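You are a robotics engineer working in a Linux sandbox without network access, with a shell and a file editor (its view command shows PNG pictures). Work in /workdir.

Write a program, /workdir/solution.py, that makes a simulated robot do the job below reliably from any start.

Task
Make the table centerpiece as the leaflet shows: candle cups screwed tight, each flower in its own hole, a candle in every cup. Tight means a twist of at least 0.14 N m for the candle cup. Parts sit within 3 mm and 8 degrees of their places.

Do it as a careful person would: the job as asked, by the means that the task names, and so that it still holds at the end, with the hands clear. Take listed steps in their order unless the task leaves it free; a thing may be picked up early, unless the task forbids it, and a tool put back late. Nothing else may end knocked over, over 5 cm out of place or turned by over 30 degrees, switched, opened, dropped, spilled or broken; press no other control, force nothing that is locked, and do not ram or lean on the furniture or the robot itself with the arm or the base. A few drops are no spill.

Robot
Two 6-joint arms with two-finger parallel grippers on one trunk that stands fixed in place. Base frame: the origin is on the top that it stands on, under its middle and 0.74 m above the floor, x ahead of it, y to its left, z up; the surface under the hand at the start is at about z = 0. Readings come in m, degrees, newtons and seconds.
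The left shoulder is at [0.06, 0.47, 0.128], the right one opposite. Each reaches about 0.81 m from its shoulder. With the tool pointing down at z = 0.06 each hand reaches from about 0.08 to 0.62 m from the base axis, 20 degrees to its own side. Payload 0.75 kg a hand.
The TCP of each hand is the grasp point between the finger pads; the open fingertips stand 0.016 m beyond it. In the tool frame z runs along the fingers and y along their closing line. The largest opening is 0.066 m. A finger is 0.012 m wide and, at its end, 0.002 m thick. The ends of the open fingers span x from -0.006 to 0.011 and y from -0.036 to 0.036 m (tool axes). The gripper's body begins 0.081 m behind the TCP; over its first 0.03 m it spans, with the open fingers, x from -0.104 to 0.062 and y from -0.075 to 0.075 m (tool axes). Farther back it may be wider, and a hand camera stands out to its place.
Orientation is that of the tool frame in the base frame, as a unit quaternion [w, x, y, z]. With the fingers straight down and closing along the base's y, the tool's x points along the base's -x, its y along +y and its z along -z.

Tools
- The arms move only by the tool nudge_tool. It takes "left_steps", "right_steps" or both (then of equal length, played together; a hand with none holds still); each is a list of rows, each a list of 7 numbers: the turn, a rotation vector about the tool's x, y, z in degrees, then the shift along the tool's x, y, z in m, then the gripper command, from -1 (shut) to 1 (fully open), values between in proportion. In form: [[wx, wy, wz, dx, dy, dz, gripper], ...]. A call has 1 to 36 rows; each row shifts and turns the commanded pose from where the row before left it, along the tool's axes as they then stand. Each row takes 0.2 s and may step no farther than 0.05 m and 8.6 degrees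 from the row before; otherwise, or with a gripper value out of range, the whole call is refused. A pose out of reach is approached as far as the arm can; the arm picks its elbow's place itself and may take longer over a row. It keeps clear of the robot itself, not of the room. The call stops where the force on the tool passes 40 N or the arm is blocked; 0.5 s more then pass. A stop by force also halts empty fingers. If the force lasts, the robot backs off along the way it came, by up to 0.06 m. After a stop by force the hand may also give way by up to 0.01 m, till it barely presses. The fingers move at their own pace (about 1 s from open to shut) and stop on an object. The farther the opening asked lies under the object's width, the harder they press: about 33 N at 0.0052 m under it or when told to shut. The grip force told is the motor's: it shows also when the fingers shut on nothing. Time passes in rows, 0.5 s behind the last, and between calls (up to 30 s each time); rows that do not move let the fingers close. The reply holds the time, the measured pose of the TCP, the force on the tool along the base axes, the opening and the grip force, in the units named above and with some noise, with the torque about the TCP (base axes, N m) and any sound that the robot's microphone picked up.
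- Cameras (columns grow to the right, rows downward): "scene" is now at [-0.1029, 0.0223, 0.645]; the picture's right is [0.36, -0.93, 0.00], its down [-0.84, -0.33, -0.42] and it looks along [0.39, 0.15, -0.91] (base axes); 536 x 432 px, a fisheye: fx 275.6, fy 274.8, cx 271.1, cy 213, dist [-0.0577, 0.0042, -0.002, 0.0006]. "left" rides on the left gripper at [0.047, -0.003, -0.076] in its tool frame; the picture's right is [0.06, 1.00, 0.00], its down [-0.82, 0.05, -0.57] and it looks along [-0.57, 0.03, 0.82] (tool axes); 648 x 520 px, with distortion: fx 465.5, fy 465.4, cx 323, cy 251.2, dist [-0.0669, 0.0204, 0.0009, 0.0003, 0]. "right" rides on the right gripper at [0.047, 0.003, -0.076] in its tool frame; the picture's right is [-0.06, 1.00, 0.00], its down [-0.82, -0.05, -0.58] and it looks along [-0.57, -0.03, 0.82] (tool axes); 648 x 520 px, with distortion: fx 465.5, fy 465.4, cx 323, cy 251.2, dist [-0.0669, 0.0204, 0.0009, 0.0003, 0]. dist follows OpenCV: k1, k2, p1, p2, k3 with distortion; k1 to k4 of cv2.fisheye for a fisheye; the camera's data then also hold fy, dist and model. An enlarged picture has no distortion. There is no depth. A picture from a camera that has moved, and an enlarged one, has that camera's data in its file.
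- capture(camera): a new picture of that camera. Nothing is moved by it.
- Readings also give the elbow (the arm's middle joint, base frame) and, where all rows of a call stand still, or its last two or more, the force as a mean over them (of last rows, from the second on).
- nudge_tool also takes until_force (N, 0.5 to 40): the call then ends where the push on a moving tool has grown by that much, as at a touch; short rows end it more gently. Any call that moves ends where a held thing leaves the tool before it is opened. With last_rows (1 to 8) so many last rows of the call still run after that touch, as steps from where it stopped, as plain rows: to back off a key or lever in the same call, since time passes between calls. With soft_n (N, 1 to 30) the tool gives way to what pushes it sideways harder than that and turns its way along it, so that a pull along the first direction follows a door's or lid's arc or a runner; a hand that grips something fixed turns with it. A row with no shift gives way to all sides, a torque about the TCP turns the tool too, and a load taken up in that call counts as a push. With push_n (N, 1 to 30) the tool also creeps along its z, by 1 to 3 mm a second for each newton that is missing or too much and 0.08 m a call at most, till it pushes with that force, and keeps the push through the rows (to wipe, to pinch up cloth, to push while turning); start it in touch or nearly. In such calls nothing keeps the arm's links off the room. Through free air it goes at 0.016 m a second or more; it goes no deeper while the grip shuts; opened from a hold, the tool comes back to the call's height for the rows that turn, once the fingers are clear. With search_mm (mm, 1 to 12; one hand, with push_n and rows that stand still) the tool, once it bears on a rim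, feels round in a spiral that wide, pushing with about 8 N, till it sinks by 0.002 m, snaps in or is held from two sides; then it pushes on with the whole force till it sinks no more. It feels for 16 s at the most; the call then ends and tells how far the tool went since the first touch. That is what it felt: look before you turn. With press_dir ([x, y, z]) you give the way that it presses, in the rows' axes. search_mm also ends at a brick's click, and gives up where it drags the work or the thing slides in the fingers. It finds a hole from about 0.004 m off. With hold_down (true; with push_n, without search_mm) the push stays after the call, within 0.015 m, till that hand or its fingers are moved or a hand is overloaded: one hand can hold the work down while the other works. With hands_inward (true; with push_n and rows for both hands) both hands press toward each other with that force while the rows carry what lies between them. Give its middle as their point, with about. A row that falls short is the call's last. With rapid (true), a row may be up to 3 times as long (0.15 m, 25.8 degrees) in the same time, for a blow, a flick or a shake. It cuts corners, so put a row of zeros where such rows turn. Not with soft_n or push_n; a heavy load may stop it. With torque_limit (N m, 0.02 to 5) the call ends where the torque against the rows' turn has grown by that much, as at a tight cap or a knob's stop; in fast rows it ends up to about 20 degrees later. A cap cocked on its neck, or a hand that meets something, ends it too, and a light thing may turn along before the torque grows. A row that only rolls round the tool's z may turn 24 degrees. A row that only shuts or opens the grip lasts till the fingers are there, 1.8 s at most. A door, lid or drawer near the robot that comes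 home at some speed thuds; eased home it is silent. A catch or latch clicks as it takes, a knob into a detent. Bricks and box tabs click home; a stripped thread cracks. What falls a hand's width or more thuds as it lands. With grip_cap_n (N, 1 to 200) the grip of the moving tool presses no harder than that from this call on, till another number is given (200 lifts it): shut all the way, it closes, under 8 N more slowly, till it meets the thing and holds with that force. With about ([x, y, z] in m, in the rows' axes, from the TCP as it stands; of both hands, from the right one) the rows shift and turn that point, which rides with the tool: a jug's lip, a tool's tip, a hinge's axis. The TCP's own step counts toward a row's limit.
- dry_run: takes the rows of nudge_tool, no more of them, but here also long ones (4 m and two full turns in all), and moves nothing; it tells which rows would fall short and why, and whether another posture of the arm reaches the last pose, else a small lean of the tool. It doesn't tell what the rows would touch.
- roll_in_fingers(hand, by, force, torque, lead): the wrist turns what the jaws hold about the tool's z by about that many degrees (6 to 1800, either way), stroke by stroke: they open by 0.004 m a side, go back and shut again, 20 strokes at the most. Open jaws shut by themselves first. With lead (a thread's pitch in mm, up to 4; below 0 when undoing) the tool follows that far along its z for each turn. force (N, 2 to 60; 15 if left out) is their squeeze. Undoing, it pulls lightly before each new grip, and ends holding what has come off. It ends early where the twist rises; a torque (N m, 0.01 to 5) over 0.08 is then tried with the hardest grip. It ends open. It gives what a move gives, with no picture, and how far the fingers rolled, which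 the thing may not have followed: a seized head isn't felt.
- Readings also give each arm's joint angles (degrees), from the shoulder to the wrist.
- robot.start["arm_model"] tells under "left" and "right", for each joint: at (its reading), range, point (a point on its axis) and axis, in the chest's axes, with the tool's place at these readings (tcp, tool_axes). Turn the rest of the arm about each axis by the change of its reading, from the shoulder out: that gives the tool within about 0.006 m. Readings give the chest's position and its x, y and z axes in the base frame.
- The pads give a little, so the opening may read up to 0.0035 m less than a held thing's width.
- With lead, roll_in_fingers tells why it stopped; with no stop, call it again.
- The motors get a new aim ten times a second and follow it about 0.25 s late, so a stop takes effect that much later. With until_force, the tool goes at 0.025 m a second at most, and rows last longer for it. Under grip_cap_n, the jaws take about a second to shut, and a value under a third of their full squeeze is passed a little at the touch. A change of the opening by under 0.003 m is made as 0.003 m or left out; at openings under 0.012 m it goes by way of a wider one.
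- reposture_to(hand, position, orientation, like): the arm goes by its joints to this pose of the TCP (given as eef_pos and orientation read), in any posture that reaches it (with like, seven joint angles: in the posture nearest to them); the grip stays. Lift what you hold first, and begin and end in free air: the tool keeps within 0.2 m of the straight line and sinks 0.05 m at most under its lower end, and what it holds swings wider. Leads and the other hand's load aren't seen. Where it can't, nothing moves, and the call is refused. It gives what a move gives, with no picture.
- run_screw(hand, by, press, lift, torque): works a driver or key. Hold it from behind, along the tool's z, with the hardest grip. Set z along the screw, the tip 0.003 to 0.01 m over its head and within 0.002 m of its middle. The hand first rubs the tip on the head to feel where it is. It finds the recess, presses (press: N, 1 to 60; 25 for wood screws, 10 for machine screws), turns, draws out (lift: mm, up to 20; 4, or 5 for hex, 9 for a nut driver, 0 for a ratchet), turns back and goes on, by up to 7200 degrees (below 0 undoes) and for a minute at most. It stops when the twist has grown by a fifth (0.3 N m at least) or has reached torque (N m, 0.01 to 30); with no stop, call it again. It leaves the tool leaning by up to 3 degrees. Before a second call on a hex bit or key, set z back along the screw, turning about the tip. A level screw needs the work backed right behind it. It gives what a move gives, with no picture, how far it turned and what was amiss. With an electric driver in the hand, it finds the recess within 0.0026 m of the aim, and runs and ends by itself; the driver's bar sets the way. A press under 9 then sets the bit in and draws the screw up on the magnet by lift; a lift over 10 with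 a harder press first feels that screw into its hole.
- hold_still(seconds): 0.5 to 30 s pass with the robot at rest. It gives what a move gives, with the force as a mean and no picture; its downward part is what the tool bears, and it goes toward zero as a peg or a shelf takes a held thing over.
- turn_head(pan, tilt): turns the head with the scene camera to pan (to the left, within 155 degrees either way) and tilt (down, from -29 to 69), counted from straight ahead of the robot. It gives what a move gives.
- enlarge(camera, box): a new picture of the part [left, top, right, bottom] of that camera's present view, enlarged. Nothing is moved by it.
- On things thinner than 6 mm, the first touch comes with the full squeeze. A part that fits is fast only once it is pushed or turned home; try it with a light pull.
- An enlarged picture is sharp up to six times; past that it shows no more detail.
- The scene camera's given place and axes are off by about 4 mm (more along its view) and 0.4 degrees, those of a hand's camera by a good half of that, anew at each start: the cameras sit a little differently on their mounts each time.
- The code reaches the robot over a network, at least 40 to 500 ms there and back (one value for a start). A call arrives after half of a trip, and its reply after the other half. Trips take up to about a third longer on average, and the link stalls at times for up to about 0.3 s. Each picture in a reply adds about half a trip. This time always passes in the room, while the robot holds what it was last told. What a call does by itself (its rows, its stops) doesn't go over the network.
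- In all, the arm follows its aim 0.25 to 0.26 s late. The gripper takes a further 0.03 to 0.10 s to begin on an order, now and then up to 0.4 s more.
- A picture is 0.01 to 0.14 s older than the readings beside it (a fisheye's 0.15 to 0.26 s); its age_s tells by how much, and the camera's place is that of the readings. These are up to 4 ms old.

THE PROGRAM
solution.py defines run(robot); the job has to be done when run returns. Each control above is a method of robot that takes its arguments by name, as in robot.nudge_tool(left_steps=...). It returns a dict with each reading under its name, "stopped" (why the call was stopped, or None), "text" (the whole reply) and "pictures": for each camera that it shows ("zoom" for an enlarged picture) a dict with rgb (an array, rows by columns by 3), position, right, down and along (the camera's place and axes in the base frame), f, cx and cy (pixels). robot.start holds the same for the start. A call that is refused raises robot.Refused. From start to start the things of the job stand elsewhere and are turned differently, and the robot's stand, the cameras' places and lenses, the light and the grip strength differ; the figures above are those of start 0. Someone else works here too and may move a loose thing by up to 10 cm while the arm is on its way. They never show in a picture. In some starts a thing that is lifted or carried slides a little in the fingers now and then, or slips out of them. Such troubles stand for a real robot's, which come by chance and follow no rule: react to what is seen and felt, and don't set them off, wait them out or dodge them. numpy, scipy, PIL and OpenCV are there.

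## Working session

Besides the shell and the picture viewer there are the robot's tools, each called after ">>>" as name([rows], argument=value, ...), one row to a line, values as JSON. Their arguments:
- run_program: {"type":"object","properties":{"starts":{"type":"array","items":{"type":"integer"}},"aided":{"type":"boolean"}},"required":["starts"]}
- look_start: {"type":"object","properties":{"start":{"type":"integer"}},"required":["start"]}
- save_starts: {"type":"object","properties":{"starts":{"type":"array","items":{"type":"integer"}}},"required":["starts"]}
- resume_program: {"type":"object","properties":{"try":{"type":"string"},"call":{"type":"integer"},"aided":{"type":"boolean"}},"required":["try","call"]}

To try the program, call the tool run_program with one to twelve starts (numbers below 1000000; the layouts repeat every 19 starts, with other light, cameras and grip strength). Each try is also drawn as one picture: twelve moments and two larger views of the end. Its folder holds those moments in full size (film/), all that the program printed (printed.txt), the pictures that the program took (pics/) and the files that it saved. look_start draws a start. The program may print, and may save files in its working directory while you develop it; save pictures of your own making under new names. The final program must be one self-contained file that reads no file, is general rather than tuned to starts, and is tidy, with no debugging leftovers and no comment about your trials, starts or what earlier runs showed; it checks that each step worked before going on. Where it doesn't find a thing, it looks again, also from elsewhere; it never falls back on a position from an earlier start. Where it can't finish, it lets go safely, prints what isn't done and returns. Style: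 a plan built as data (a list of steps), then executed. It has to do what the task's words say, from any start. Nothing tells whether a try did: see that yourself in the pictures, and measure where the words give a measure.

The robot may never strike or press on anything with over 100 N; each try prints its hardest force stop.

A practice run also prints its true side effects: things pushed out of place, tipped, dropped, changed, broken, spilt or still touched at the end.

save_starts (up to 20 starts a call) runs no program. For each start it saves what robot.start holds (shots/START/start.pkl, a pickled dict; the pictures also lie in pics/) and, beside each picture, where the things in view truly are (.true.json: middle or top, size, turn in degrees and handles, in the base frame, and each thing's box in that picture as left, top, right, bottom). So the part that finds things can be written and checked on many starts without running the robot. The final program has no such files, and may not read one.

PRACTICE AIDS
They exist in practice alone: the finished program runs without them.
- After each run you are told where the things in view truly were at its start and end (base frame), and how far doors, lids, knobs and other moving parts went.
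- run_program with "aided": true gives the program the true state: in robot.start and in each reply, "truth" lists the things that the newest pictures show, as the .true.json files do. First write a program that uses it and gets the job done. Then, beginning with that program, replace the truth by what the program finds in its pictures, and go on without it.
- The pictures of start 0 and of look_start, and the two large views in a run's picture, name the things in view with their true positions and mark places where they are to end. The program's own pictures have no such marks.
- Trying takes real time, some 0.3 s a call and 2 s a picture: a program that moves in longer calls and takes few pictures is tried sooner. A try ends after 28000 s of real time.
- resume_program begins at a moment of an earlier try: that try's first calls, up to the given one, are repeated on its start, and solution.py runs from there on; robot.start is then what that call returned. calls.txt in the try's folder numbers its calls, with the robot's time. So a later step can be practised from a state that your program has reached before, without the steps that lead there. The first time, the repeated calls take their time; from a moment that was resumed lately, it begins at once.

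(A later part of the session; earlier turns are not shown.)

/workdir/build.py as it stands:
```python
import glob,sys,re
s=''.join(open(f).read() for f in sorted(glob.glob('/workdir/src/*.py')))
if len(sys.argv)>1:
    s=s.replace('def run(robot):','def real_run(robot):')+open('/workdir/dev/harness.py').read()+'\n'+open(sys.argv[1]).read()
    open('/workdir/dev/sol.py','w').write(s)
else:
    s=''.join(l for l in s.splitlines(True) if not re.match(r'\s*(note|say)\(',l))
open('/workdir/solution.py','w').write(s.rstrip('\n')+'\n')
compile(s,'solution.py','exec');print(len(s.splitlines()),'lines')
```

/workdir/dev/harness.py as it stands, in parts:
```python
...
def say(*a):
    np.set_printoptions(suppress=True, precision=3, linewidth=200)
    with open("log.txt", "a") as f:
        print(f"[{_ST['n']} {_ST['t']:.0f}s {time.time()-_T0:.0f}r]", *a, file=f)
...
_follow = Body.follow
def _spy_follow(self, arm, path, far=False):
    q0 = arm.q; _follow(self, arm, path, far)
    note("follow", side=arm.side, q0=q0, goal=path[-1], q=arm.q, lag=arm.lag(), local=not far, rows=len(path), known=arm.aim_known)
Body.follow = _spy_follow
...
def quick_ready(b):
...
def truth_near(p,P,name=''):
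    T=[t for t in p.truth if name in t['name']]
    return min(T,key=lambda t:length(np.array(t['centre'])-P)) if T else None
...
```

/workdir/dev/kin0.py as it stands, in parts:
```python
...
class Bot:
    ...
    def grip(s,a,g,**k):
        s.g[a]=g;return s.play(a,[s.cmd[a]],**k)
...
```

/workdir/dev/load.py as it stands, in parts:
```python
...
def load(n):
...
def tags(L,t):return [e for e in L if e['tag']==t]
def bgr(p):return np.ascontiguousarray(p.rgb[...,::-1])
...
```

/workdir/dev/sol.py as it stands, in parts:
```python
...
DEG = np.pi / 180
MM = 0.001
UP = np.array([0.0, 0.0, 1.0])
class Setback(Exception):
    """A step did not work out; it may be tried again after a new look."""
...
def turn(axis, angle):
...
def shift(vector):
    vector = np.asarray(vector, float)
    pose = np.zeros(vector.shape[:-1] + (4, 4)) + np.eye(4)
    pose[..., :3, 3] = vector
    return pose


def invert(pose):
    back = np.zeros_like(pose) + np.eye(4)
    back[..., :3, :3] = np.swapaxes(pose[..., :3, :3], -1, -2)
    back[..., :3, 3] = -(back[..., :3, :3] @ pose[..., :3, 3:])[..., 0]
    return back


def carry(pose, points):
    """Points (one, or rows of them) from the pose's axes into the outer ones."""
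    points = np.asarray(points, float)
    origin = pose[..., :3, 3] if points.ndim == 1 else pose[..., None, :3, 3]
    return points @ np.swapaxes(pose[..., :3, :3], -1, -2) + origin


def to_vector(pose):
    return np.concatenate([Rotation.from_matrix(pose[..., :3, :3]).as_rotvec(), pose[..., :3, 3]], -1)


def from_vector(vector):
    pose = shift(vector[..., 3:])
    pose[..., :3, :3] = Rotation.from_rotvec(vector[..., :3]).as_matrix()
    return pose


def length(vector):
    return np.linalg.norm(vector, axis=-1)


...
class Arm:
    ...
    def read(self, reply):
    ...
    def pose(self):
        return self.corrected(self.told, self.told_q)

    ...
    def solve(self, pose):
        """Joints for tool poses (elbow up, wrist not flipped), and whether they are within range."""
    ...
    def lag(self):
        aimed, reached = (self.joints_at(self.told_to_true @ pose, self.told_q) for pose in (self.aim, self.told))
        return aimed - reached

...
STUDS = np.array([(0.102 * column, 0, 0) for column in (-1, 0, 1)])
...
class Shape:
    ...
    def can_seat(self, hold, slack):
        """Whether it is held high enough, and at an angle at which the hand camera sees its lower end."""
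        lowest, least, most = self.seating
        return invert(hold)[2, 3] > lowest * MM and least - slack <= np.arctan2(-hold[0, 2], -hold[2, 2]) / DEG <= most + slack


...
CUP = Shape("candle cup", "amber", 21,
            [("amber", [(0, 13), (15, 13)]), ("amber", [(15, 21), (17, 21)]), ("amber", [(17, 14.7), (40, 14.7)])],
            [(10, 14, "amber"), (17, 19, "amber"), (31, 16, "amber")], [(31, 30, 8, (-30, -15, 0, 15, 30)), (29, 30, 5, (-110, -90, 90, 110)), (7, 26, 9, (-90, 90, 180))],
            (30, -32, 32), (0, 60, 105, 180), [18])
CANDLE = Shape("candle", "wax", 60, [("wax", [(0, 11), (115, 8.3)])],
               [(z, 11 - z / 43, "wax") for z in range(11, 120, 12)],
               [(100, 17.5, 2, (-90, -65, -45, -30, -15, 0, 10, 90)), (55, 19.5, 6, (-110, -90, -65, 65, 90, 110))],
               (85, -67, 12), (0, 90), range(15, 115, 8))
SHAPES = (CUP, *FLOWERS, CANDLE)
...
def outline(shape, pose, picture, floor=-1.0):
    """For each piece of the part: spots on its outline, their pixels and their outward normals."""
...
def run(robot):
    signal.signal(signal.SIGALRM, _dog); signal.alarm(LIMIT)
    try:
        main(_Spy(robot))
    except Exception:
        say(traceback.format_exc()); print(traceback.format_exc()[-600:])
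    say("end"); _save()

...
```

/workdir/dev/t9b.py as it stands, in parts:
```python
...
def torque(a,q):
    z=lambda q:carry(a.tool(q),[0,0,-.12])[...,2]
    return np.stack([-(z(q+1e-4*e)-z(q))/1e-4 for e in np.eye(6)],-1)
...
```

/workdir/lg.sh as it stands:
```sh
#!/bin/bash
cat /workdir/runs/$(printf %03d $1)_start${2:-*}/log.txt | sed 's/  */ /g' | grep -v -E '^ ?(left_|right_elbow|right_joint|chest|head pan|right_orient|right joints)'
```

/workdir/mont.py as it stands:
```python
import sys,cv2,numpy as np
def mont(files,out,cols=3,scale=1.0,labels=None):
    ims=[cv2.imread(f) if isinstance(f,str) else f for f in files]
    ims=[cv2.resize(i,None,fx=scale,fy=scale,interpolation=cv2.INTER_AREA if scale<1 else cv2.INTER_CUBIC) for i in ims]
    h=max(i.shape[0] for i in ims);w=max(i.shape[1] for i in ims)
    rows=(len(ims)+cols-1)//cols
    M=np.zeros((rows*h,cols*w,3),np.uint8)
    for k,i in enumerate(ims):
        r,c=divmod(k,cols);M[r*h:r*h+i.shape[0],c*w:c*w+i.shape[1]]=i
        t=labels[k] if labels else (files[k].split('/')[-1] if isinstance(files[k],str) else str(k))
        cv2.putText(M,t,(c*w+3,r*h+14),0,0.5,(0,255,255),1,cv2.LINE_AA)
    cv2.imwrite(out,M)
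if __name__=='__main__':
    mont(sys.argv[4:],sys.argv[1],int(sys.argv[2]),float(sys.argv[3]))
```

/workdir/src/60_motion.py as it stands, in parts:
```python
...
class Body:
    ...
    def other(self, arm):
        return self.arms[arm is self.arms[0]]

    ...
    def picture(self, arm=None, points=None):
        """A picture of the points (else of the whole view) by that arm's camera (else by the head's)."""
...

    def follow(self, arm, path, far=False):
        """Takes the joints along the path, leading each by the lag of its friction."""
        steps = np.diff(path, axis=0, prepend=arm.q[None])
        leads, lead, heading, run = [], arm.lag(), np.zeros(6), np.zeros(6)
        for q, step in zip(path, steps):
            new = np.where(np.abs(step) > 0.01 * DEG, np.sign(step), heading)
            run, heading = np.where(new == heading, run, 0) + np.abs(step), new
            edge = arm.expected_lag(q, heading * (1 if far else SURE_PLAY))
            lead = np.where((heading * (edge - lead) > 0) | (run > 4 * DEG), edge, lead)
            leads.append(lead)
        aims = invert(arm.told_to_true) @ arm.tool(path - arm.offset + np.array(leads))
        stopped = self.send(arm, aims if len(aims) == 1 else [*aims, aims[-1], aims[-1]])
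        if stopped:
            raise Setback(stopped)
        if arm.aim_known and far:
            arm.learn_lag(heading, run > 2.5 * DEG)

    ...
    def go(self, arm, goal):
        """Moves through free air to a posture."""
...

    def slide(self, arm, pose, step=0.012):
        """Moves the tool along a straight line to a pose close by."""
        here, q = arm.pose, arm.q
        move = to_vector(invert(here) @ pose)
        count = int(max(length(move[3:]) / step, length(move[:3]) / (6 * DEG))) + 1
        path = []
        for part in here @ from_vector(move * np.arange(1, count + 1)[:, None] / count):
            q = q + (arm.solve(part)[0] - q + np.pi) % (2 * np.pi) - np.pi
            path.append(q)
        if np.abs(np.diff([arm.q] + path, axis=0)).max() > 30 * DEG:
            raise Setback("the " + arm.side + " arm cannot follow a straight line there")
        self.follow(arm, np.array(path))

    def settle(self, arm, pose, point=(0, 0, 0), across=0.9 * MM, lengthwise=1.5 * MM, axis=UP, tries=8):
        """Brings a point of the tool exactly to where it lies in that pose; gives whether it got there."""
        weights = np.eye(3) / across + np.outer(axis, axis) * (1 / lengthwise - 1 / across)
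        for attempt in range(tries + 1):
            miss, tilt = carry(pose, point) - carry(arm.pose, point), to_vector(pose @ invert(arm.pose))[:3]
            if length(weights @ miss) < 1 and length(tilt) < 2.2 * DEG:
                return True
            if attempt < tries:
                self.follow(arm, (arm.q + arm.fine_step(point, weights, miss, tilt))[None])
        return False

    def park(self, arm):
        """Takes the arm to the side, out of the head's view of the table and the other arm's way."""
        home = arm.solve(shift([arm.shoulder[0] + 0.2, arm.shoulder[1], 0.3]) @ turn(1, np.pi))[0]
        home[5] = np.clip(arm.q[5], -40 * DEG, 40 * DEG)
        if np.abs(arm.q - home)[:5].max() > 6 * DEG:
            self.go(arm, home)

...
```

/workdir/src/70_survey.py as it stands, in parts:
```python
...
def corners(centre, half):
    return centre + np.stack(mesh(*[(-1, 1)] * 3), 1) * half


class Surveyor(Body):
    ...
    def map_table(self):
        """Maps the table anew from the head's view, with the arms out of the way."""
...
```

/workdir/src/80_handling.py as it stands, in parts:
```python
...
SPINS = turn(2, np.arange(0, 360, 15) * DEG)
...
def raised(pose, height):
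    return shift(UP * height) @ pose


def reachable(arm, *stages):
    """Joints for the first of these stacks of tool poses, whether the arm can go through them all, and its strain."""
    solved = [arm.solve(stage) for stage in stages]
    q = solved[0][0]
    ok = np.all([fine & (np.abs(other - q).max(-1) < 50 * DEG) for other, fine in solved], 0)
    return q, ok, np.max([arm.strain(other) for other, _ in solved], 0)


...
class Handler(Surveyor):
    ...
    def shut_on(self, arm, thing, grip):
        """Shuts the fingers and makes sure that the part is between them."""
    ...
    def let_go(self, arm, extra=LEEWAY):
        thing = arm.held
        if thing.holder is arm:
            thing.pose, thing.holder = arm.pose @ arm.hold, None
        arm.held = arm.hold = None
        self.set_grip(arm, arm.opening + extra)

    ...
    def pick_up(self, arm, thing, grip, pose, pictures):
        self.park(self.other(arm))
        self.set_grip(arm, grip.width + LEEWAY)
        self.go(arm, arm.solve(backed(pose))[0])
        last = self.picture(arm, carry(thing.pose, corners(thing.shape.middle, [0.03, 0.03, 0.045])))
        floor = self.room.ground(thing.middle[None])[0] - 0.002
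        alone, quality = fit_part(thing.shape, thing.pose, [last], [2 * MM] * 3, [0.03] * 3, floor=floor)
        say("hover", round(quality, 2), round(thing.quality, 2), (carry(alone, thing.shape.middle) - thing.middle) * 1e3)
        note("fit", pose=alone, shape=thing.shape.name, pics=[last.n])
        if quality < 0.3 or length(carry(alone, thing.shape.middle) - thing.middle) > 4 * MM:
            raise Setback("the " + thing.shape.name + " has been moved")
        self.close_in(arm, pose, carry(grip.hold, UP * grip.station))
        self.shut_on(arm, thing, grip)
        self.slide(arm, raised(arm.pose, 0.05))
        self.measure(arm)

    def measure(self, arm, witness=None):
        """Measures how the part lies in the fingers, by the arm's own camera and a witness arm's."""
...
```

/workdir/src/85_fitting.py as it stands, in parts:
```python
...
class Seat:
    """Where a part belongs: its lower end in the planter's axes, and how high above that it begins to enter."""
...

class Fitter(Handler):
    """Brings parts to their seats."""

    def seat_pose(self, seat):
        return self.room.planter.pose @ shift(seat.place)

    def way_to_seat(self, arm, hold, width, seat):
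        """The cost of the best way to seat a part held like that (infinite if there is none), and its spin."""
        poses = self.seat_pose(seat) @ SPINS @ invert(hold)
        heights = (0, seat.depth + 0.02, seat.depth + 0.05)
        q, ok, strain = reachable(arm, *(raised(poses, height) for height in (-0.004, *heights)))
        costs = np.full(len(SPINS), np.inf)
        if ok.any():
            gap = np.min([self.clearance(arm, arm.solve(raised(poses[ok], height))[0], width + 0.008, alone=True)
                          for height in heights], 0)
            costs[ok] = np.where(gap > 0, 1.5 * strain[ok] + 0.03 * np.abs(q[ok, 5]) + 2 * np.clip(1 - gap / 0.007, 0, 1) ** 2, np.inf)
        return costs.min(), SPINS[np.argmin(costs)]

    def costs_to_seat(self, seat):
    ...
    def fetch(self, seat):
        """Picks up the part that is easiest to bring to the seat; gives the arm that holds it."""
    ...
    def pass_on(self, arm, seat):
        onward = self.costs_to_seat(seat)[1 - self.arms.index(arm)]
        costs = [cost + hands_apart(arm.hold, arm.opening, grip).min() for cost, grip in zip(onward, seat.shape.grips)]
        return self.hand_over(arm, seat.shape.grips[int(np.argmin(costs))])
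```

>>> run_program(starts=[2,6,8], aided=true)

```text
start 2: the program ran to its end; ended at 95 s after 77 calls; force stops 0; side effects: none; picture: runs/017_start2/film.png
truly, at the start (base frame, m): moss planter middle [0.36, -0.03, 0.028], turned -90.0 degrees; rose pick middle [0.227, 0.1, 0.013], turned 157.0 degrees; marigold pick middle [0.203, -0.169, 0.019], turned 41.0 degrees; hydrangea pick middle [0.222, -0.029, 0.02], turned 38.0 degrees; marigold pick middle [0.483, -0.101, 0.019], turned -73.0 degrees; rose pick middle [0.544, -0.253, 0.013], turned 158.0 degrees; rose pick middle [0.066, 0.167, 0.013], turned 16.0 degrees; hydrangea pick middle [0.386, -0.501, 0.02], turned -116.0 degrees; marigold pick middle [0.309, 0.455, 0.019], turned -30.0 degrees; hydrangea pick middle [0.179, -0.28, 0.02], turned -21.0 degrees; rose pick middle [0.198, -0.488, 0.013], turned 10.0 degrees; taper candle middle [0.49, 0.359, 0.071], turned -100.0 degrees; taper candle middle [0.48, 0.3, 0.071], turned -100.0 degrees; taper candle middle [0.47, 0.24, 0.071], turned -100.0 degrees; candle cup middle [0.41, -0.252, 0.02], turned -90.0 degrees; candle cup middle [0.525, -0.354, 0.02], turned 30.0 degrees
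truly, at the end (base frame, m): moss planter middle [0.36, -0.03, 0.028], turned -90.0 degrees; rose pick middle [0.227, 0.1, 0.013], turned 157.0 degrees; marigold pick middle [0.31, 0.038, 0.055], turned 62.0 degrees; hydrangea pick middle [0.222, -0.029, 0.02], turned 38.0 degrees; marigold pick middle [0.483, -0.101, 0.019], turned -73.0 degrees; rose pick middle [0.544, -0.253, 0.013], turned 158.0 degrees; rose pick middle [0.066, 0.167, 0.013], turned 16.0 degrees; hydrangea pick middle [0.386, -0.501, 0.02], turned -116.0 degrees; marigold pick middle [0.309, 0.455, 0.019], turned -30.0 degrees; hydrangea pick middle [0.179, -0.28, 0.02], turned -21.0 degrees; rose pick middle [0.198, -0.488, 0.013], turned 10.0 degrees; taper candle middle [0.49, 0.359, 0.071], turned -100.0 degrees; taper candle middle [0.48, 0.3, 0.071], turned -100.0 degrees; taper candle middle [0.47, 0.24, 0.071], turned -100.0 degrees; candle cup middle [0.41, -0.252, 0.02], turned -90.0 degrees; candle cup middle [0.525, -0.354, 0.02], turned 30.0 degrees
solution.py:1240: RuntimeWarning: invalid value encountered in multiply
  apart = np.min([angle_between(eyes - point, seen.origin - point) for seen in pictures] or [0 * costs + 1], 0)

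start 6: the program ran to its end; ended at 93 s after 75 calls; force stops 0; side effects: none; picture: runs/017_start6/film.png
truly, at the start (base frame, m): moss planter middle [0.367, 0.068, 0.028], turned -91.0 degrees; rose pick middle [0.496, 0.317, 0.013], turned 27.0 degrees; marigold pick middle [0.388, -0.362, 0.019], turned -43.0 degrees; hydrangea pick middle [0.223, 0.124, 0.02], turned 68.0 degrees; marigold pick middle [0.593, 0.439, 0.019], turned -29.0 degrees; rose pick middle [0.197, -0.206, 0.013], turned -134.0 degrees; rose pick middle [0.194, 0.381, 0.013], turned 8.0 degrees; hydrangea pick middle [0.267, -0.24, 0.044], turned 150.0 degrees; marigold pick middle [0.122, 0.147, 0.019], turned -37.0 degrees; hydrangea pick middle [0.134, -0.335, 0.02], turned 32.0 degrees; rose pick middle [0.182, -0.037, 0.013], turned -31.0 degrees; taper candle middle [0.427, 0.468, 0.071], turned -90.0 degrees; taper candle middle [0.427, 0.408, 0.071], turned -90.0 degrees; taper candle middle [0.427, 0.348, 0.071], turned -90.0 degrees; candle cup middle [0.419, -0.17, 0.02], turned 3.0 degrees; candle cup middle [0.562, -0.23, 0.02], turned -53.0 degrees
truly, at the end (base frame, m): moss planter middle [0.367, 0.068, 0.028], turned -91.0 degrees; rose pick middle [0.496, 0.317, 0.013], turned 27.0 degrees; marigold pick middle [0.319, 0.137, 0.055], turned 132.0 degrees; hydrangea pick middle [0.223, 0.124, 0.02], turned 68.0 degrees; marigold pick middle [0.593, 0.439, 0.019], turned -29.0 degrees; rose pick middle [0.197, -0.206, 0.013], turned -134.0 degrees; rose pick middle [0.194, 0.381, 0.013], turned 8.0 degrees; hydrangea pick middle [0.267, -0.24, 0.044], turned 150.0 degrees; marigold pick middle [0.122, 0.147, 0.019], turned -37.0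 degrees; hydrangea pick middle [0.134, -0.335, 0.02], turned 32.0 degrees; rose pick middle [0.182, -0.037, 0.013], turned -31.0 degrees; taper candle middle [0.427, 0.468, 0.071], turned -90.0 degrees; taper candle middle [0.427, 0.408, 0.071], turned -90.0 degrees; taper candle middle [0.427, 0.348, 0.071], turned -90.0 degrees; candle cup middle [0.419, -0.17, 0.02], turned 3.0 degrees; candle cup middle [0.562, -0.23, 0.02], turned -53.0 degrees
solution.py:1240: RuntimeWarning: invalid value encountered in multiply
  apart = np.min([angle_between(eyes - point, seen.origin - point) for seen in pictures] or [0 * costs + 1], 0)

start 8: the program ran to its end; ended at 112 s after 83 calls; force stops 0; side effects: none; picture: runs/017_start8/film.png
truly, at the start (base frame, m): moss planter middle [0.403, -0.016, 0.028], turned -103.0 degrees; rose pick middle [0.165, 0.122, 0.013], turned -72.0 degrees; marigold pick middle [0.201, -0.119, 0.019], turned -145.0 degrees; hydrangea pick middle [0.528, 0.333, 0.02], turned 31.0 degrees; marigold pick middle [0.362, 0.432, 0.019], turned -92.0 degrees; rose pick middle [0.183, -0.024, 0.013], turned -76.0 degrees; rose pick middle [0.272, 0.437, 0.013], turned 159.0 degrees; hydrangea pick middle [0.269, -0.539, 0.02], turned 86.0 degrees; marigold pick middle [0.151, 0.293, 0.019], turned -170.0 degrees; hydrangea pick middle [0.086, -0.316, 0.02], turned -172.0 degrees; rose pick middle [0.158, -0.218, 0.013], turned 160.0 degrees; taper candle middle [0.403, 0.349, 0.071], turned -84.0 degrees; taper candle middle [0.41, 0.289, 0.071], turned -84.0 degrees; taper candle middle [0.417, 0.23, 0.071], turned -84.0 degrees; candle cup middle [0.427, -0.282, 0.02], turned -75.0 degrees; candle cup middle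 [0.5, -0.414, 0.02], turned -13.0 degrees
truly, at the end (base frame, m): moss planter middle [0.403, -0.016, 0.028], turned -103.0 degrees; rose pick middle [0.165, 0.122, 0.013], turned -72.0 degrees; marigold pick middle [0.37, 0.061, 0.055], turned -164.0 degrees; hydrangea pick middle [0.528, 0.333, 0.02], turned 31.0 degrees; marigold pick middle [0.362, 0.432, 0.019], turned -92.0 degrees; rose pick middle [0.183, -0.024, 0.013], turned -76.0 degrees; rose pick middle [0.272, 0.437, 0.013], turned 159.0 degrees; hydrangea pick middle [0.269, -0.539, 0.02], turned 86.0 degrees; marigold pick middle [0.151, 0.293, 0.019], turned -170.0 degrees; hydrangea pick middle [0.086, -0.316, 0.02], turned -172.0 degrees; rose pick middle [0.158, -0.218, 0.013], turned 160.0 degrees; taper candle middle [0.403, 0.349, 0.071], turned -84.0 degrees; taper candle middle [0.41, 0.289, 0.071], turned -84.0 degrees; taper candle middle [0.417, 0.23, 0.071], turned -84.0 degrees; candle cup middle [0.427, -0.282, 0.02], turned -75.0 degrees; candle cup middle [0.5, -0.414, 0.02], turned -13.0 degrees
solution.py:1240: RuntimeWarning: invalid value encountered in multiply
  apart = np.min([angle_between(eyes - point, seen.origin - point) for seen in pictures] or [0 * costs + 1], 0)
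```

```bash
cd /workdir; ./lg.sh 17 2 | cut -c1-260; ./lg.sh 17 8 | cut -c1-220 | grep -v down
```

```text
[14 10s 19r] bow [0 0] [0. 0.986] [0, 1]
[18 21s 25r] pick marigold [ 0.214 -0.183 0.017] tilt 89 q 0.82 right cost 1.41 1.2 tool z [ 0.214 -0.386 -0.897] TRUTH d[-2.6 2. -1.8] tilt 90/89.3
[21 28s 30r] hover 0.91 0.82 [-0.553 0.267 0.306]
[26 36s 35r] shut right marigold 0.025 -115 w 0.0138 off [ 0.13 0.271 -0.775]
[28 38s 38r] measure right 1 q 0.83 tip moved [ 0.265 0.466 -1.623] axis [ 0.863 -0.01 0.505] w 0.0138 TRUTH d[-2.9 2.4 -2.8] tilt 90/94.3
[33 46s 47r] measure right 2 q 0.79 tip moved [ 0.182 0.58 -0.148] axis [ 0.894 -0.023 0.448] w 0.0138 TRUTH d[-2.4 1.9 -0.3] tilt 62/62.0
[38 54s 55r] shut left marigold 0.054 20 w 0.036 off [-0.053 0.355 -0.813]
[42 58s 60r] measure left 2 q 0.84 tip moved [-1.245 1.524 1.307] axis [-0.306 -0.044 -0.951] w 0.036 TRUTH d[-3.1 2.4 0.1] tilt 62/59.5
[45 68s 71r] True [ 0. 0. 0.659 0.185 -0.166 -0. ]
[50 74s 77r] True
[50 74s 77r] above tip [-0.233 0.274 8.672] aimdz 24.0 w 0.036 F [-0.3 -0.7 0.3]
[51 74s 78r] {'name': 'marigold pick', 'centre': [0.31, 0.038, 0.087], 'size': [0.037, 0.037, 0.066], 'yaw': 61.0, 'tilt': 2, 'foot_top_z': [0.053, 0.12]}
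[52 75s 79r] down tip [0.228 0.211 9.159] aimdz 21.5 w 0.036 F [ 1.6 -2.5 -0.5]
[53 76s 79r] down tip [1.725 0.873 9.736] aimdz 18.9 w 0.036 F [ 1.9 -4.1 -0.1]
[54 77s 81r] down tip [1.908 1.206 8.729] aimdz 17.9 w 0.036 F [ 3.4 -5. 0.7]
[55 78s 81r] down tip [1.072 0.421 6.635] aimdz 18.0 w 0.036 F [ 4. -4.7 1.3]
[56 78s 82r] down tip [1.221 0.769 5.723] aimdz 16.9 w 0.036 F [ 3.3 -5.9 0.7]
[57 79s 83r] down tip [-0.117 -0.074 3.227] aimdz 17.4 w 0.036 F [ 3.2 -5.1 0.9]
[58 80s 84r] down tip [0.272 0.22 3.221] aimdz 15.4 w 0.036 F [ 1.9 -4. 0.6]
[59 81s 85r] down tip [0.808 0.707 2.906] aimdz 13.7 w 0.036 F [ 2.9 -4.8 1.2]
[60 81s 85r] {'name': 'marigold pick', 'centre': [0.311, 0.038, 0.081], 'size': [0.037, 0.037, 0.066], 'yaw': 61.0, 'tilt': 1, 'foot_top_z': [0.048, 0.114]}
[61 82s 86r] down tip [0.6 1.038 1.696] aimdz 12.9 w 0.036 F [ 2.5 -3.1 1.1]
[62 82s 87r] down tip [0.69 0.992 0.589] aimdz 12.0 w 0.036 F [ 2.5 -3.9 2. ]
[63 83s 88r] down tip [ 0.021 0.228 -2.009] aimdz 12.6 w 0.036 F [ 2.4 -4.3 1.1]
[64 84s 89r] down tip [ 0.384 0.378 -2.315] aimdz 10.9 w 0.036 F [ 1.8 -3.4 0.8]
[65 85s 89r] down tip [ 0.27 0.777 -3.225] aimdz 9.8 w 0.036 F [ 2.7 -3.7 1.8]
[66 86s 90r] down tip [-0.282 0.03 -5.327] aimdz 9.9 w 0.036 F [ 2.4 -4.4 1.3]
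[67 86s 91r] down tip [-0.094 -0.135 -6.63 ] aimdz 9.2 w 0.036 F [ 2.2 -4.2 1.5]
[68 87s 92r] down tip [-0.312 0.033 -7.632] aimdz 8.2 w 0.036 F [ 1.5 -2.4 1.9]
[69 88s 93r] down tip [ 0.279 0.372 -7.637] aimdz 6.2 w 0.036 F [ 0.2 -2.6 0.9]
[70 89s 94r] down tip [ 0.328 0.563 -8.14 ] aimdz 4.7 w 0.036 F [ 2.2 -2.6 1.4]
[71 90s 95r] down tip [ -0.035 0.134 -10.04 ] aimdz 4.6 w 0.036 F [ 1.6 -1.1 2.2]
[72 90s 96r] down tip [ 0.607 0.422 -10.145] aimdz 2.7 w 0.036 F [ 1.4 -0.3 2. ]
[73 90s 97r] {'name': 'marigold pick', 'centre': [0.31, 0.038, 0.068], 'size': [0.037, 0.037, 0.066], 'yaw': 61.0, 'tilt': 1, 'foot_top_z': [0.034, 0.102]}
[77 95s 101r] {'name': 'marigold pick', 'centre': [0.31, 0.038, 0.055], 'size': [0.037, 0.037, 0.066], 'yaw': 62.0, 'tilt': 0, 'foot_top_z': [0.022, 0.088]}
[77 95s 101r] end
[14 11s 20r] bow [0 0] [0. 0.98] [0, 1]
[18 25s 28r] pick marigold [ 0.189 -0.1 0.018] tilt 89 q 0.82 right cost 1.38 1.34 tool z [-0.052 -0.021 -0.998] TRUTH d[ 0.3 2. -1.2] tilt 90/89.3
[21 33s 33r] hover 0.83 0.82 [-0.371 0.098 0.525]
[29 44s 39r] shut right marigold 0.025 90 w 0.0124 off [ 0.264 -0.074 0.397]
[31 46s 42r] measure right 1 q 0.76 tip moved [-0.252 0.783 -0.077] axis [-1. -0.025 -0. ] w 0.0124 TRUTH d[-0.9 1.5 -1.1] tilt 90/89.6
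[36 58s 54r] measure right 2 q 0.76 tip moved [-0.046 -0.343 -1.568] axis [-0.999 -0.025 0.036] w 0.0124 TRUTH d[ 1.7 1.8 -0.5] tilt 48/49.5
[43 68s 64r] shut left marigold 0.054 20 w 0.036 off [ 0.437 -0.004 -0.332]
[47 72s 70r] measure left 2 q 0.76 tip moved [ 0.704 0.782 -0.735] axis [-0.34 0.006 -0.94 ] w 0.036 TRUTH d[ 1.3 1.8 -0.7] tilt 48/49.1
[50 80s 79r] True [ 0. 0. -0.006 0.234 0.042 -0. ]
[56 87s 86r] True
[56 87s 86r] above tip [-0.418 0.239 8.705] aimdz 24.1 w 0.036 F [ 1.5 -2.6 -0.2]
[57 87s 87r] {'name': 'marigold pick', 'centre': [0.372, 0.061, 0.087], 'size': [0.037, 0.037, 0.066], 'yaw': -164.0, 'tilt': 2, 'foot_top_z': [0.053, 0.121]}
[66 95s 95r] {'name': 'marigold pick', 'centre': [0.371, 0.061, 0.081], 'size': [0.037, 0.037, 0.066], 'yaw': -164.0, 'tilt': 1, 'foot_top_z': [0.048, 0.114]}
[79 107s 108r] {'name': 'marigold pick', 'centre': [0.37, 0.061, 0.068], 'size': [0.037, 0.037, 0.066], 'yaw': -164.0, 'tilt': 0, 'foot_top_z': [0.035, 0.101]}
[83 112s 113r] {'name': 'marigold pick', 'centre': [0.37, 0.061, 0.055], 'size': [0.037, 0.037, 0.066], 'yaw': -164.0, 'tilt': 0, 'foot_top_z': [0.022, 0.088]}
[83 112s 113r] end
```

```bash
cd /workdir
python3 - <<'EOF'
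s=open('/workdir/src/70_survey.py').read()
s=s.replace("or [0 * costs + 1], 0)","or [np.ones(len(q))], 0)")
open('/workdir/src/70_survey.py','w').write(s)
s=open('/workdir/src/60_motion.py').read()
s=s.replace("def follow(self, arm, path, far=False):","def follow(self, arm, path, far=False, **options):").replace("[*aims, aims[-1], aims[-1]])","[*aims, aims[-1], aims[-1]], **options)")
a=s.index("    def slide(");b=s.index("    def settle(")
s=s[:a]+'''    def trace(self, arm, poses, **options):
        """Moves the tool through poses that lie close together."""
        path = np.unwrap([arm.q, *arm.solve(poses)[0]], axis=0)
        if np.abs(np.diff(path, axis=0)).max() > 30 * DEG:
            raise Setback("the " + arm.side + " arm cannot follow that line")
        self.follow(arm, path[1:], **options)

    def slide(self, arm, pose, step=0.012):
        """Moves the tool along a straight line to a pose close by."""
        move = to_vector(invert(arm.pose) @ pose)
        count = int(max(length(move[3:]) / step, length(move[:3]) / (6 * DEG))) + 1
        self.trace(arm, arm.pose @ from_vector(move * np.arange(1, count + 1)[:, None] / count))

'''+s[b:]
open('/workdir/src/60_motion.py','w').write(s)
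s=open('/workdir/dev/harness.py').read()
s=s.replace("def _spy_follow(self, arm, path, far=False):","def _spy_follow(self, arm, path, far=False, **o):").replace("_follow(self, arm, path, far)\n","_follow(self, arm, path, far, **o)\n")
open('/workdir/dev/harness.py','w').write(s)
s=open('/workdir/src/85_fitting.py').read()
s=s.replace('''        return costs.min(), SPINS[np.argmin(costs)]
''','''        if seat.shape is CUP:
            costs += 2.5 / np.sqrt(stroke_lengths(q, np.isfinite(costs) & (strain < 0.7)) + 1e-6) - 0.03 * np.abs(q[:, 5])
            costs[costs > 100] = np.inf
        return costs.min(), SPINS[np.argmin(costs)]
''')
s=s.replace('''class Fitter(''','''def stroke_lengths(q, ok):
    """For each of the SPINS: through how many of them the hand can turn on clockwise from there."""
    onward = ok & np.roll(ok, 1) & (np.abs(q - np.roll(q, 1, 0)).max(1) < 45 * DEG)
    return np.cumprod([np.roll(onward, step) for step in range(len(ok) - 1)], 0).sum(0)


class Fitter(''')
open('/workdir/src/85_fitting.py','w').write(s)
EOF
cat > dev/exp9.py <<'EOF'
LIMIT=900
def main(robot):
    b=Fitter(robot);quick_ready(b);room=b.room
    def rec(tag,a):say(tag,'tip',((carry(invert(b.room.planter.pose),(a.pose@a.hold)[:3,3])-seat.place*[1,1,0])*1e3).round(1),'lag6 %.2f'%(a.lag()[5]/DEG),'w',a.opening,'Fz',a.force[2],'tz %.3f'%(a.torque@a.pose[:3,2]))
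    st=min(STUDS,key=lambda s:length(carry(room.planter.pose,s)-b.arms[1].shoulder))
    if abs(room.planter.pose[0,0])>.7:st=max(STUDS,key=lambda s:carry(room.planter.pose,s)[0])
    seat=Seat(CUP,st+UP*.003,.008)
    def look(name='cup'):
        p=b.picture(arm,corners(b.seat_pose(seat)[:3,3]+UP*.02,[.03,.03,.03]));t=truth_near(p,b.seat_pose(seat)[:3,3],name);u=truth_near(p,0,'planter');say(t['centre'],t['yaw'],t['tilt'],t['foot_top_z'],u and (u['centre'],u['yaw']))
    arm=b.fetch(seat)
    c,spin=b.way_to_seat(arm,arm.hold,arm.opening,seat);G=lambda h:raised(b.seat_pose(seat)@spin@invert(arm.hold),h)
    b.go(arm,arm.solve(G(.07))[0]);room.planter.follow(b.picture(arm))
    pt=arm.hold[:3,3]
    b.slide(arm,G(.013));say(b.settle(arm,G(.012),pt,lengthwise=2*MM));rec('above',arm);look()
    b.slide(arm,G(.005),.002);rec('down',arm);look()
    done=0;cup=arm.held;grip=min(CUP.seating_grips,key=lambda g:length(g.hold[:3,2]-arm.hold[:3,2]));tight=0;base=None
    for stroke in range(7):
        q,ok,strain=reachable(arm,b.seat_pose(seat)@spin@SPINS@invert(arm.hold));n=stroke_lengths(q,ok&(strain<.7))[0]*15;say('stroke',n,grip.angle);a=0
        while a<n and tight<6:
            d=30 if done<360 else 4;d=min(d,n-a);ps=np.linspace(a,a+d,int(d/7)+2)[1:]
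            h=np.maximum(.005-(done+ps-a)/430*.008,-.002)
            try:b.trace(arm,shift(UP*h[:,None])@b.seat_pose(seat)@spin@turn(2,-ps*DEG)@invert(arm.hold))
            except Setback as e:say(e)
            a+=d;done+=d;rec(done,arm);tz=arm.torque@arm.pose[:3,2];base=tz if base is None else base
            if done%120==0 and done<400:look()
            tight+=done>360 and abs(tz-base)>.2
            if done>520:tight=9
        look();b.let_go(arm)
        if tight>=6:break
        b.trace(arm,raised(b.seat_pose(seat),max(.008-done/430*.008,0))@spin@turn(2,-np.linspace(a,0,int(a/8)+2)*DEG)@invert(grip.hold))
        cup.pose=raised(b.seat_pose(seat),max(.008-done/430*.008,0))@spin;b.settle(arm,cup.pose@invert(grip.hold),carry(grip.hold,UP*.031));b.shut_on(arm,cup,grip);arm.hold=grip.hold
    b.slide(arm,raised(arm.pose,.06));look();cup.seat=seat;cup.pose=b.seat_pose(seat);b.map_table()
    seat=Seat(CANDLE,st+UP*.02,.023);arm=b.fetch(seat)
    for k in range(3):
        if CANDLE.can_seat(arm.hold,8) and np.isfinite(b.way_to_seat(arm,arm.hold,arm.opening,seat)[0]):break
        arm=b.pass_on(arm,seat)
    b.park(b.other(arm));c,spin=b.way_to_seat(arm,arm.hold,arm.opening,seat)
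    b.go(arm,arm.solve(G(.07))[0]);room.planter.follow(b.picture(arm));b.measure(arm);pt=arm.hold[:3,3]
    b.slide(arm,G(.029));say(b.settle(arm,G(.028),pt,lengthwise=2*MM));rec('above',arm);look('taper')
    for h in (.018,.01,.004,0,-.004,-.008):b.slide(arm,G(h),.002);rec(h,arm)
    look('taper');b.let_go(arm);b.slide(arm,raised(arm.pose,.06));look('taper')
EOF
sed -i 's/        self.slide(arm, raised(arm.pose, 0.05))/        self.slide(arm, raised(arm.pose, 0.03), 0.006)\n        self.slide(arm, raised(arm.pose, 0.025))/' src/80_handling.py; python3 build.py dev/exp9.py
```

```text
1644 lines
```

>>> run_program(starts=[2,7], aided=true)

```text
start 2: the program ran to its end; ended at 78 s after 55 calls; force stops 0; side effects: none; picture: runs/018_start2/film.png
truly, at the start (base frame, m): moss planter middle [0.36, -0.03, 0.028], turned -90.0 degrees; rose pick middle [0.227, 0.1, 0.013], turned 157.0 degrees; marigold pick middle [0.203, -0.169, 0.019], turned 41.0 degrees; hydrangea pick middle [0.222, -0.029, 0.02], turned 38.0 degrees; marigold pick middle [0.483, -0.101, 0.019], turned -73.0 degrees; rose pick middle [0.544, -0.253, 0.013], turned 158.0 degrees; rose pick middle [0.066, 0.167, 0.013], turned 16.0 degrees; hydrangea pick middle [0.386, -0.501, 0.02], turned -116.0 degrees; marigold pick middle [0.309, 0.455, 0.019], turned -30.0 degrees; hydrangea pick middle [0.179, -0.28, 0.02], turned -21.0 degrees; rose pick middle [0.198, -0.488, 0.013], turned 10.0 degrees; taper candle middle [0.49, 0.359, 0.071], turned -100.0 degrees; taper candle middle [0.48, 0.3, 0.071], turned -100.0 degrees; taper candle middle [0.47, 0.24, 0.071], turned -100.0 degrees; candle cup middle [0.41, -0.252, 0.02], turned -90.0 degrees; candle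 cup middle [0.525, -0.354, 0.02], turned 30.0 degrees
truly, at the end (base frame, m): moss planter middle [0.36, -0.03, 0.028], turned -90.0 degrees; rose pick middle [0.227, 0.1, 0.013], turned 157.0 degrees; marigold pick middle [0.203, -0.169, 0.019], turned 41.0 degrees; hydrangea pick middle [0.222, -0.029, 0.02], turned 38.0 degrees; marigold pick middle [0.483, -0.101, 0.019], turned -73.0 degrees; rose pick middle [0.066, 0.167, 0.013], turned 16.0 degrees; hydrangea pick middle [0.386, -0.501, 0.02], turned -116.0 degrees; marigold pick middle [0.309, 0.455, 0.019], turned -30.0 degrees; hydrangea pick middle [0.179, -0.28, 0.02], turned -21.0 degrees; rose pick middle [0.198, -0.488, 0.013], turned 10.0 degrees; taper candle middle [0.49, 0.359, 0.071], turned -100.0 degrees; taper candle middle [0.48, 0.3, 0.071], turned -100.0 degrees; taper candle middle [0.47, 0.24, 0.071], turned -100.0 degrees; candle cup middle [0.36, -0.132, 0.07], turned 149.0 degrees; candle cup middle [0.525, -0.354, 0.02], turned 30.0 degrees; candle cup middle [0.53, -0.428, 0.02], turned -65.0 degrees
Traceback (most recent call last):
  File "solution.py", line 1599, in run
    main(_Spy(robot))
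    ~~~~^^^^^^^^^^^^^
  File "solution.py", line 1633, in main
    b.trace(arm,raised(b.seat_pose(seat),max(.008-done/430*.008,0))@spin@turn(2,-np.linspace(a,0,int(a/8)+2)*DEG)@invert(grip.hold))
    ~~~~~~~^^^^^^^^^^^^^^^^^^^^^^^^^^^^^^^^^^^^^^^^^^^^^^^^^^^^^^^^^^^^^^^^^^^^^^^^^^^^^^^^^^^^^^^^^^^^^^^^^^^^^^^^^^^^^^^^^^^^^^^^^
  File "solution.py", line 1067, in trace
    raise Setback("the " + arm.side + " arm cannot follow that line")
<run_path>.Setback: the right arm cannot follow that line

start 7: the program ran to its end; ended at 59 s after 44 calls; force stops 0; side effects: none; picture: runs/018_start7/film.png
truly, at the start (base frame, m): moss planter middle [0.348, -0.028, 0.028], turned -2.0 degrees; rose pick middle [0.296, 0.518, 0.013], turned -168.0 degrees; marigold pick middle [0.461, -0.231, 0.019], turned -85.0 degrees; hydrangea pick middle [0.408, 0.109, 0.02], turned -100.0 degrees; marigold pick middle [0.266, 0.17, 0.019], turned 40.0 degrees; rose pick middle [0.077, -0.079, 0.013], turned 107.0 degrees; rose pick middle [0.144, 0.19, 0.013], turned 82.0 degrees; hydrangea pick middle [0.195, -0.189, 0.019], turned 61.0 degrees; marigold pick middle [0.521, 0.281, 0.019], turned 20.0 degrees; hydrangea pick middle [0.139, -0.303, 0.02], turned 142.0 degrees; rose pick middle [0.334, -0.487, 0.034], turned 131.0 degrees; taper candle middle [0.447, 0.408, 0.071], turned -93.0 degrees; taper candle middle [0.445, 0.348, 0.071], turned -93.0 degrees; taper candle middle [0.442, 0.288, 0.071], turned -93.0 degrees; candle cup middle [0.42, -0.365, 0.02], turned -164.0 degrees; candle cup middle [0.582, -0.379, 0.02], turned 172.0 degrees
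truly, at the end (base frame, m): moss planter middle [0.348, -0.028, 0.028], turned -2.0 degrees; rose pick middle [0.296, 0.518, 0.013], turned -168.0 degrees; marigold pick middle [0.461, -0.231, 0.019], turned -85.0 degrees; hydrangea pick middle [0.408, 0.109, 0.02], turned -100.0 degrees; marigold pick middle [0.266, 0.17, 0.019], turned 40.0 degrees; rose pick middle [0.077, -0.079, 0.013], turned 107.0 degrees; rose pick middle [0.144, 0.19, 0.013], turned 82.0 degrees; hydrangea pick middle [0.195, -0.189, 0.019], turned 61.0 degrees; marigold pick middle [0.521, 0.281, 0.019], turned 20.0 degrees; hydrangea pick middle [0.139, -0.303, 0.02], turned 142.0 degrees; rose pick middle [0.334, -0.487, 0.034], turned 131.0 degrees; taper candle middle [0.447, 0.408, 0.071], turned -93.0 degrees; taper candle middle [0.445, 0.348, 0.071], turned -93.0 degrees; taper candle middle [0.442, 0.288, 0.071], turned -93.0 degrees; candle cup middle [0.582, -0.379, 0.02], turned 172.0 degrees; candle cup middle [0.45, -0.032, 0.07], turned 127.0 degrees
Traceback (most recent call last):
  File "solution.py", line 1599, in run
    main(_Spy(robot))
    ~~~~^^^^^^^^^^^^^
  File "solution.py", line 1633, in main
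    b.trace(arm,raised(b.seat_pose(seat),max(.008-done/430*.008,0))@spin@turn(2,-np.linspace(a,0,int(a/8)+2)*DEG)@invert(grip.hold))
    ~~~~~~~^^^^^^^^^^^^^^^^^^^^^^^^^^^^^^^^^^^^^^^^^^^^^^^^^^^^^^^^^^^^^^^^^^^^^^^^^^^^^^^^^^^^^^^^^^^^^^^^^^^^^^^^^^^^^^^^^^^^^^^^^
  File "solution.py", line 1067, in trace
    raise Setback("the " + arm.side + " arm cannot follow that line")
<run_path>.Setback: the right arm cannot follow that line
```

```bash
cd /workdir; ./lg.sh 18 2 | cut -c1-200 | sed 's/^\[\([0-9]*\) [^]]*\]/\1/'
```

```text
14 bow [0 0] [0. 0.993] [0, 1]
18 pick candle cup [ 0.408 -0.25 0.02 ] tilt 0 q 0.99 right cost 0.56 0.56 tool z [ 0.001 0.001 -1. ] TRUTH d[-1.7 2.1 -0.5] tilt 0/0.1
21 hover 1.0 0.99 [ 0.078 0.504 -0.371]
28 shut right candle cup 0.031 0 w 0.03 off [-0.113 0.382 -1.334]
31 measure right 1 q 0.9 tip moved [-1.794 -0.433 0.625] axis [ 0.057 0.002 -0.998] w 0.0297 TRUTH d[-1.4 2.9 -0.7] tilt 0/2.8
38 True
38 above tip [-0.4 0.2 14.1] lag6 0.29 w 0.0297 Fz -2.0 tz -0.013
39 [0.361, -0.132, 0.081] 77.0 3 [0.059, 0.102] ([0.36, -0.03, 0.028], -90.0)
40 down tip [-0.7 1.6 9.1] lag6 0.08 w 0.0297 Fz 6.59 tz 0.008
41 [0.362, -0.132, 0.076] 79.0 0 [0.056, 0.096] ([0.36, -0.03, 0.028], -90.0)
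41 stroke 300 0
42 30 tip [-0.1 0.2 4.9] lag6 0.11 w 0.0288 Fz -1.98 tz 0.003
43 60 tip [-0.5 -0.4 5.7] lag6 0.19 w 0.0288 Fz -2.5 tz -0.009
44 90 tip [-1.1 -0.2 5. ] lag6 0.07 w 0.0288 Fz -2.23 tz -0.032
45 120 tip [0.3 0.1 4.4] lag6 0.38 w 0.0288 Fz -2.04 tz -0.073
46 [0.36, -0.133, 0.072] -33.0 1 [0.052, 0.092] ([0.36, -0.03, 0.028], -90.0)
47 150 tip [ 0.1 -0.2 2.7] lag6 0.32 w 0.0288 Fz 3.86 tz -0.048
48 180 tip [-0. -0.5 2.6] lag6 0.59 w 0.0288 Fz -1.26 tz -0.016
49 210 tip [-0.3 -0.5 2.6] lag6 0.32 w 0.0288 Fz -2.33 tz -0.018
50 240 tip [-0.8 -0.7 2.4] lag6 0.43 w 0.0288 Fz -3.67 tz -0.066
51 [0.36, -0.132, 0.07] -151.0 0 [0.05, 0.09] ([0.36, -0.03, 0.028], -90.0)
52 270 tip [-1.2 -0.3 2.5] lag6 0.43 w 0.0288 Fz -2.75 tz -0.026
53 300 tip [-1. -0.4 2.9] lag6 0.35 w 0.0288 Fz -3.6 tz -0.024
54 [0.36, -0.132, 0.07] 149.0 0 [0.05, 0.09] ([0.36, -0.03, 0.028], -90.0)
55 Traceback (most recent call last):
 File "solution.py", line 1599, in run
 main(_Spy(robot))
 ~~~~^^^^^^^^^^^^^
 File "solution.py", line 1633, in main
 b.trace(arm,raised(b.seat_pose(seat),max(.008-done/430*.008,0))@spin@turn(2,-np.linspace(a,0,int(a/8)+2)*DEG)@invert(grip.hold))
 ~~~~~~~^^^^^^^^^^^^^^^^^^^^^^^^^^^^^^^^^^^^^^^^^^^^^^^^^^^^^^^^^^^^^^^^^^^^^^^^^^^^^^^^^^^^^^^^^^^^^^^^^^^^^^^^^^^^^^^^^^^^^^^^^
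 File "solution.py", line 1067, in trace
 raise Setback("the " + arm.side + " arm cannot follow that line")
<run_path>.Setback: the right arm cannot follow that line

55 end
```

```bash
cd /workdir; cat > dev/fits.py <<'EOF'
from load import *
# usage: fits.py run[:from-to] ... ; draws noted fits
ims=[];lab=[]
for a in sys.argv[1:]:
    d,_,r=a.partition(':');lo,hi=map(int,(r or '0-99999').split('-'));L,P=load(d)
    for e in tags(L,'fit'):
        if not lo<=e['n']<=hi:continue
        S=[s for s in SHAPES if s.name==e['shape']][0]
        for n in e['pics']:
            p=P[n];im=cv2.resize(bgr(p),None,fx=.5,fy=.5,interpolation=cv2.INTER_AREA)
            for k,s,px,nn in outline(S,e['pose'],p):
                for u in px:cv2.circle(im,(int(u[0]*8),int(u[1]*8)),10,(255,255,0),-1,cv2.LINE_AA,4)
            ims.append(im);lab.append(f'{d} {n} {p.cam}')
mont(ims,'/workdir/v/a.png',min(len(ims),5),1,lab)
EOF
cd dev; python3 fits.py 18_2 18_7 17_2; cd ..; ./lg.sh 18 7 | cut -c1-200 | sed 's/^\[\([0-9]*\) [^]]*\]/\1/' | head -22
```

```text
14 bow [0. 0.] [0. 0.85] [0, 1]
18 pick candle cup [ 0.361 -0.159 0.021] tilt 0 q 0.99 right cost 1.35 1.3 tool z [ 0.191 0.178 -0.965] TRUTH d[-59.2 206.2 0.4] tilt 0/0.1
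21 hover 1.0 0.99 [ 0.491 0.327 -0.702]
24 shut right candle cup 0.031 15 w 0.0301 off [-0.423 0.647 0.956]
27 measure right 1 q 0.92 tip moved [-1.093 0.77 1.759] axis [-0.236 -0.006 -0.972] w 0.0298 TRUTH d[-58.3 206.3 51.2] tilt 0/1.5
36 True
36 above tip [-0.2 -0.5 14.8] lag6 -0.13 w 0.0298 Fz -1.1 tz -0.006
37 [0.42, -0.365, 0.02] -164.0 0 [0.0, 0.04] ([0.348, -0.028, 0.028], -2.0)
38 down tip [1.8 2.1 9.5] lag6 -0.18 w 0.0298 Fz 0.27 tz -0.042
39 [0.42, -0.365, 0.02] -164.0 0 [0.0, 0.04] ([0.348, -0.028, 0.028], -2.0)
39 stroke 90 15
40 30 tip [-1. -1.1 3.8] lag6 0.24 w 0.0294 Fz -2.84 tz -0.026
41 60 tip [ 0.4 -0.1 4.2] lag6 0.41 w 0.0285 Fz -3.62 tz -0.013
42 90 tip [ 0.7 -0.5 4.4] lag6 0.35 w 0.0285 Fz -3.54 tz 0.013
43 [0.42, -0.365, 0.02] -164.0 0 [0.0, 0.04] ([0.348, -0.028, 0.028], -2.0)
44 Traceback (most recent call last):
 File "solution.py", line 1599, in run
 main(_Spy(robot))
 ~~~~^^^^^^^^^^^^^
 File "solution.py", line 1633, in main
 b.trace(arm,raised(b.seat_pose(seat),max(.008-done/430*.008,0))@spin@turn(2,-np.linspace(a,0,int(a/8)+2)*DEG)@invert(grip.hold))
 ~~~~~~~^^^^^^^^^^^^^^^^^^^^^^^^^^^^^^^^^^^^^^^^^^^^^^^^^^^^^^^^^^^^^^^^^^^^^^^^^^^^^^^^^^^^^^^^^^^^^^^^^^^^^^^^^^^^^^^^^^^^^^^^^
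```

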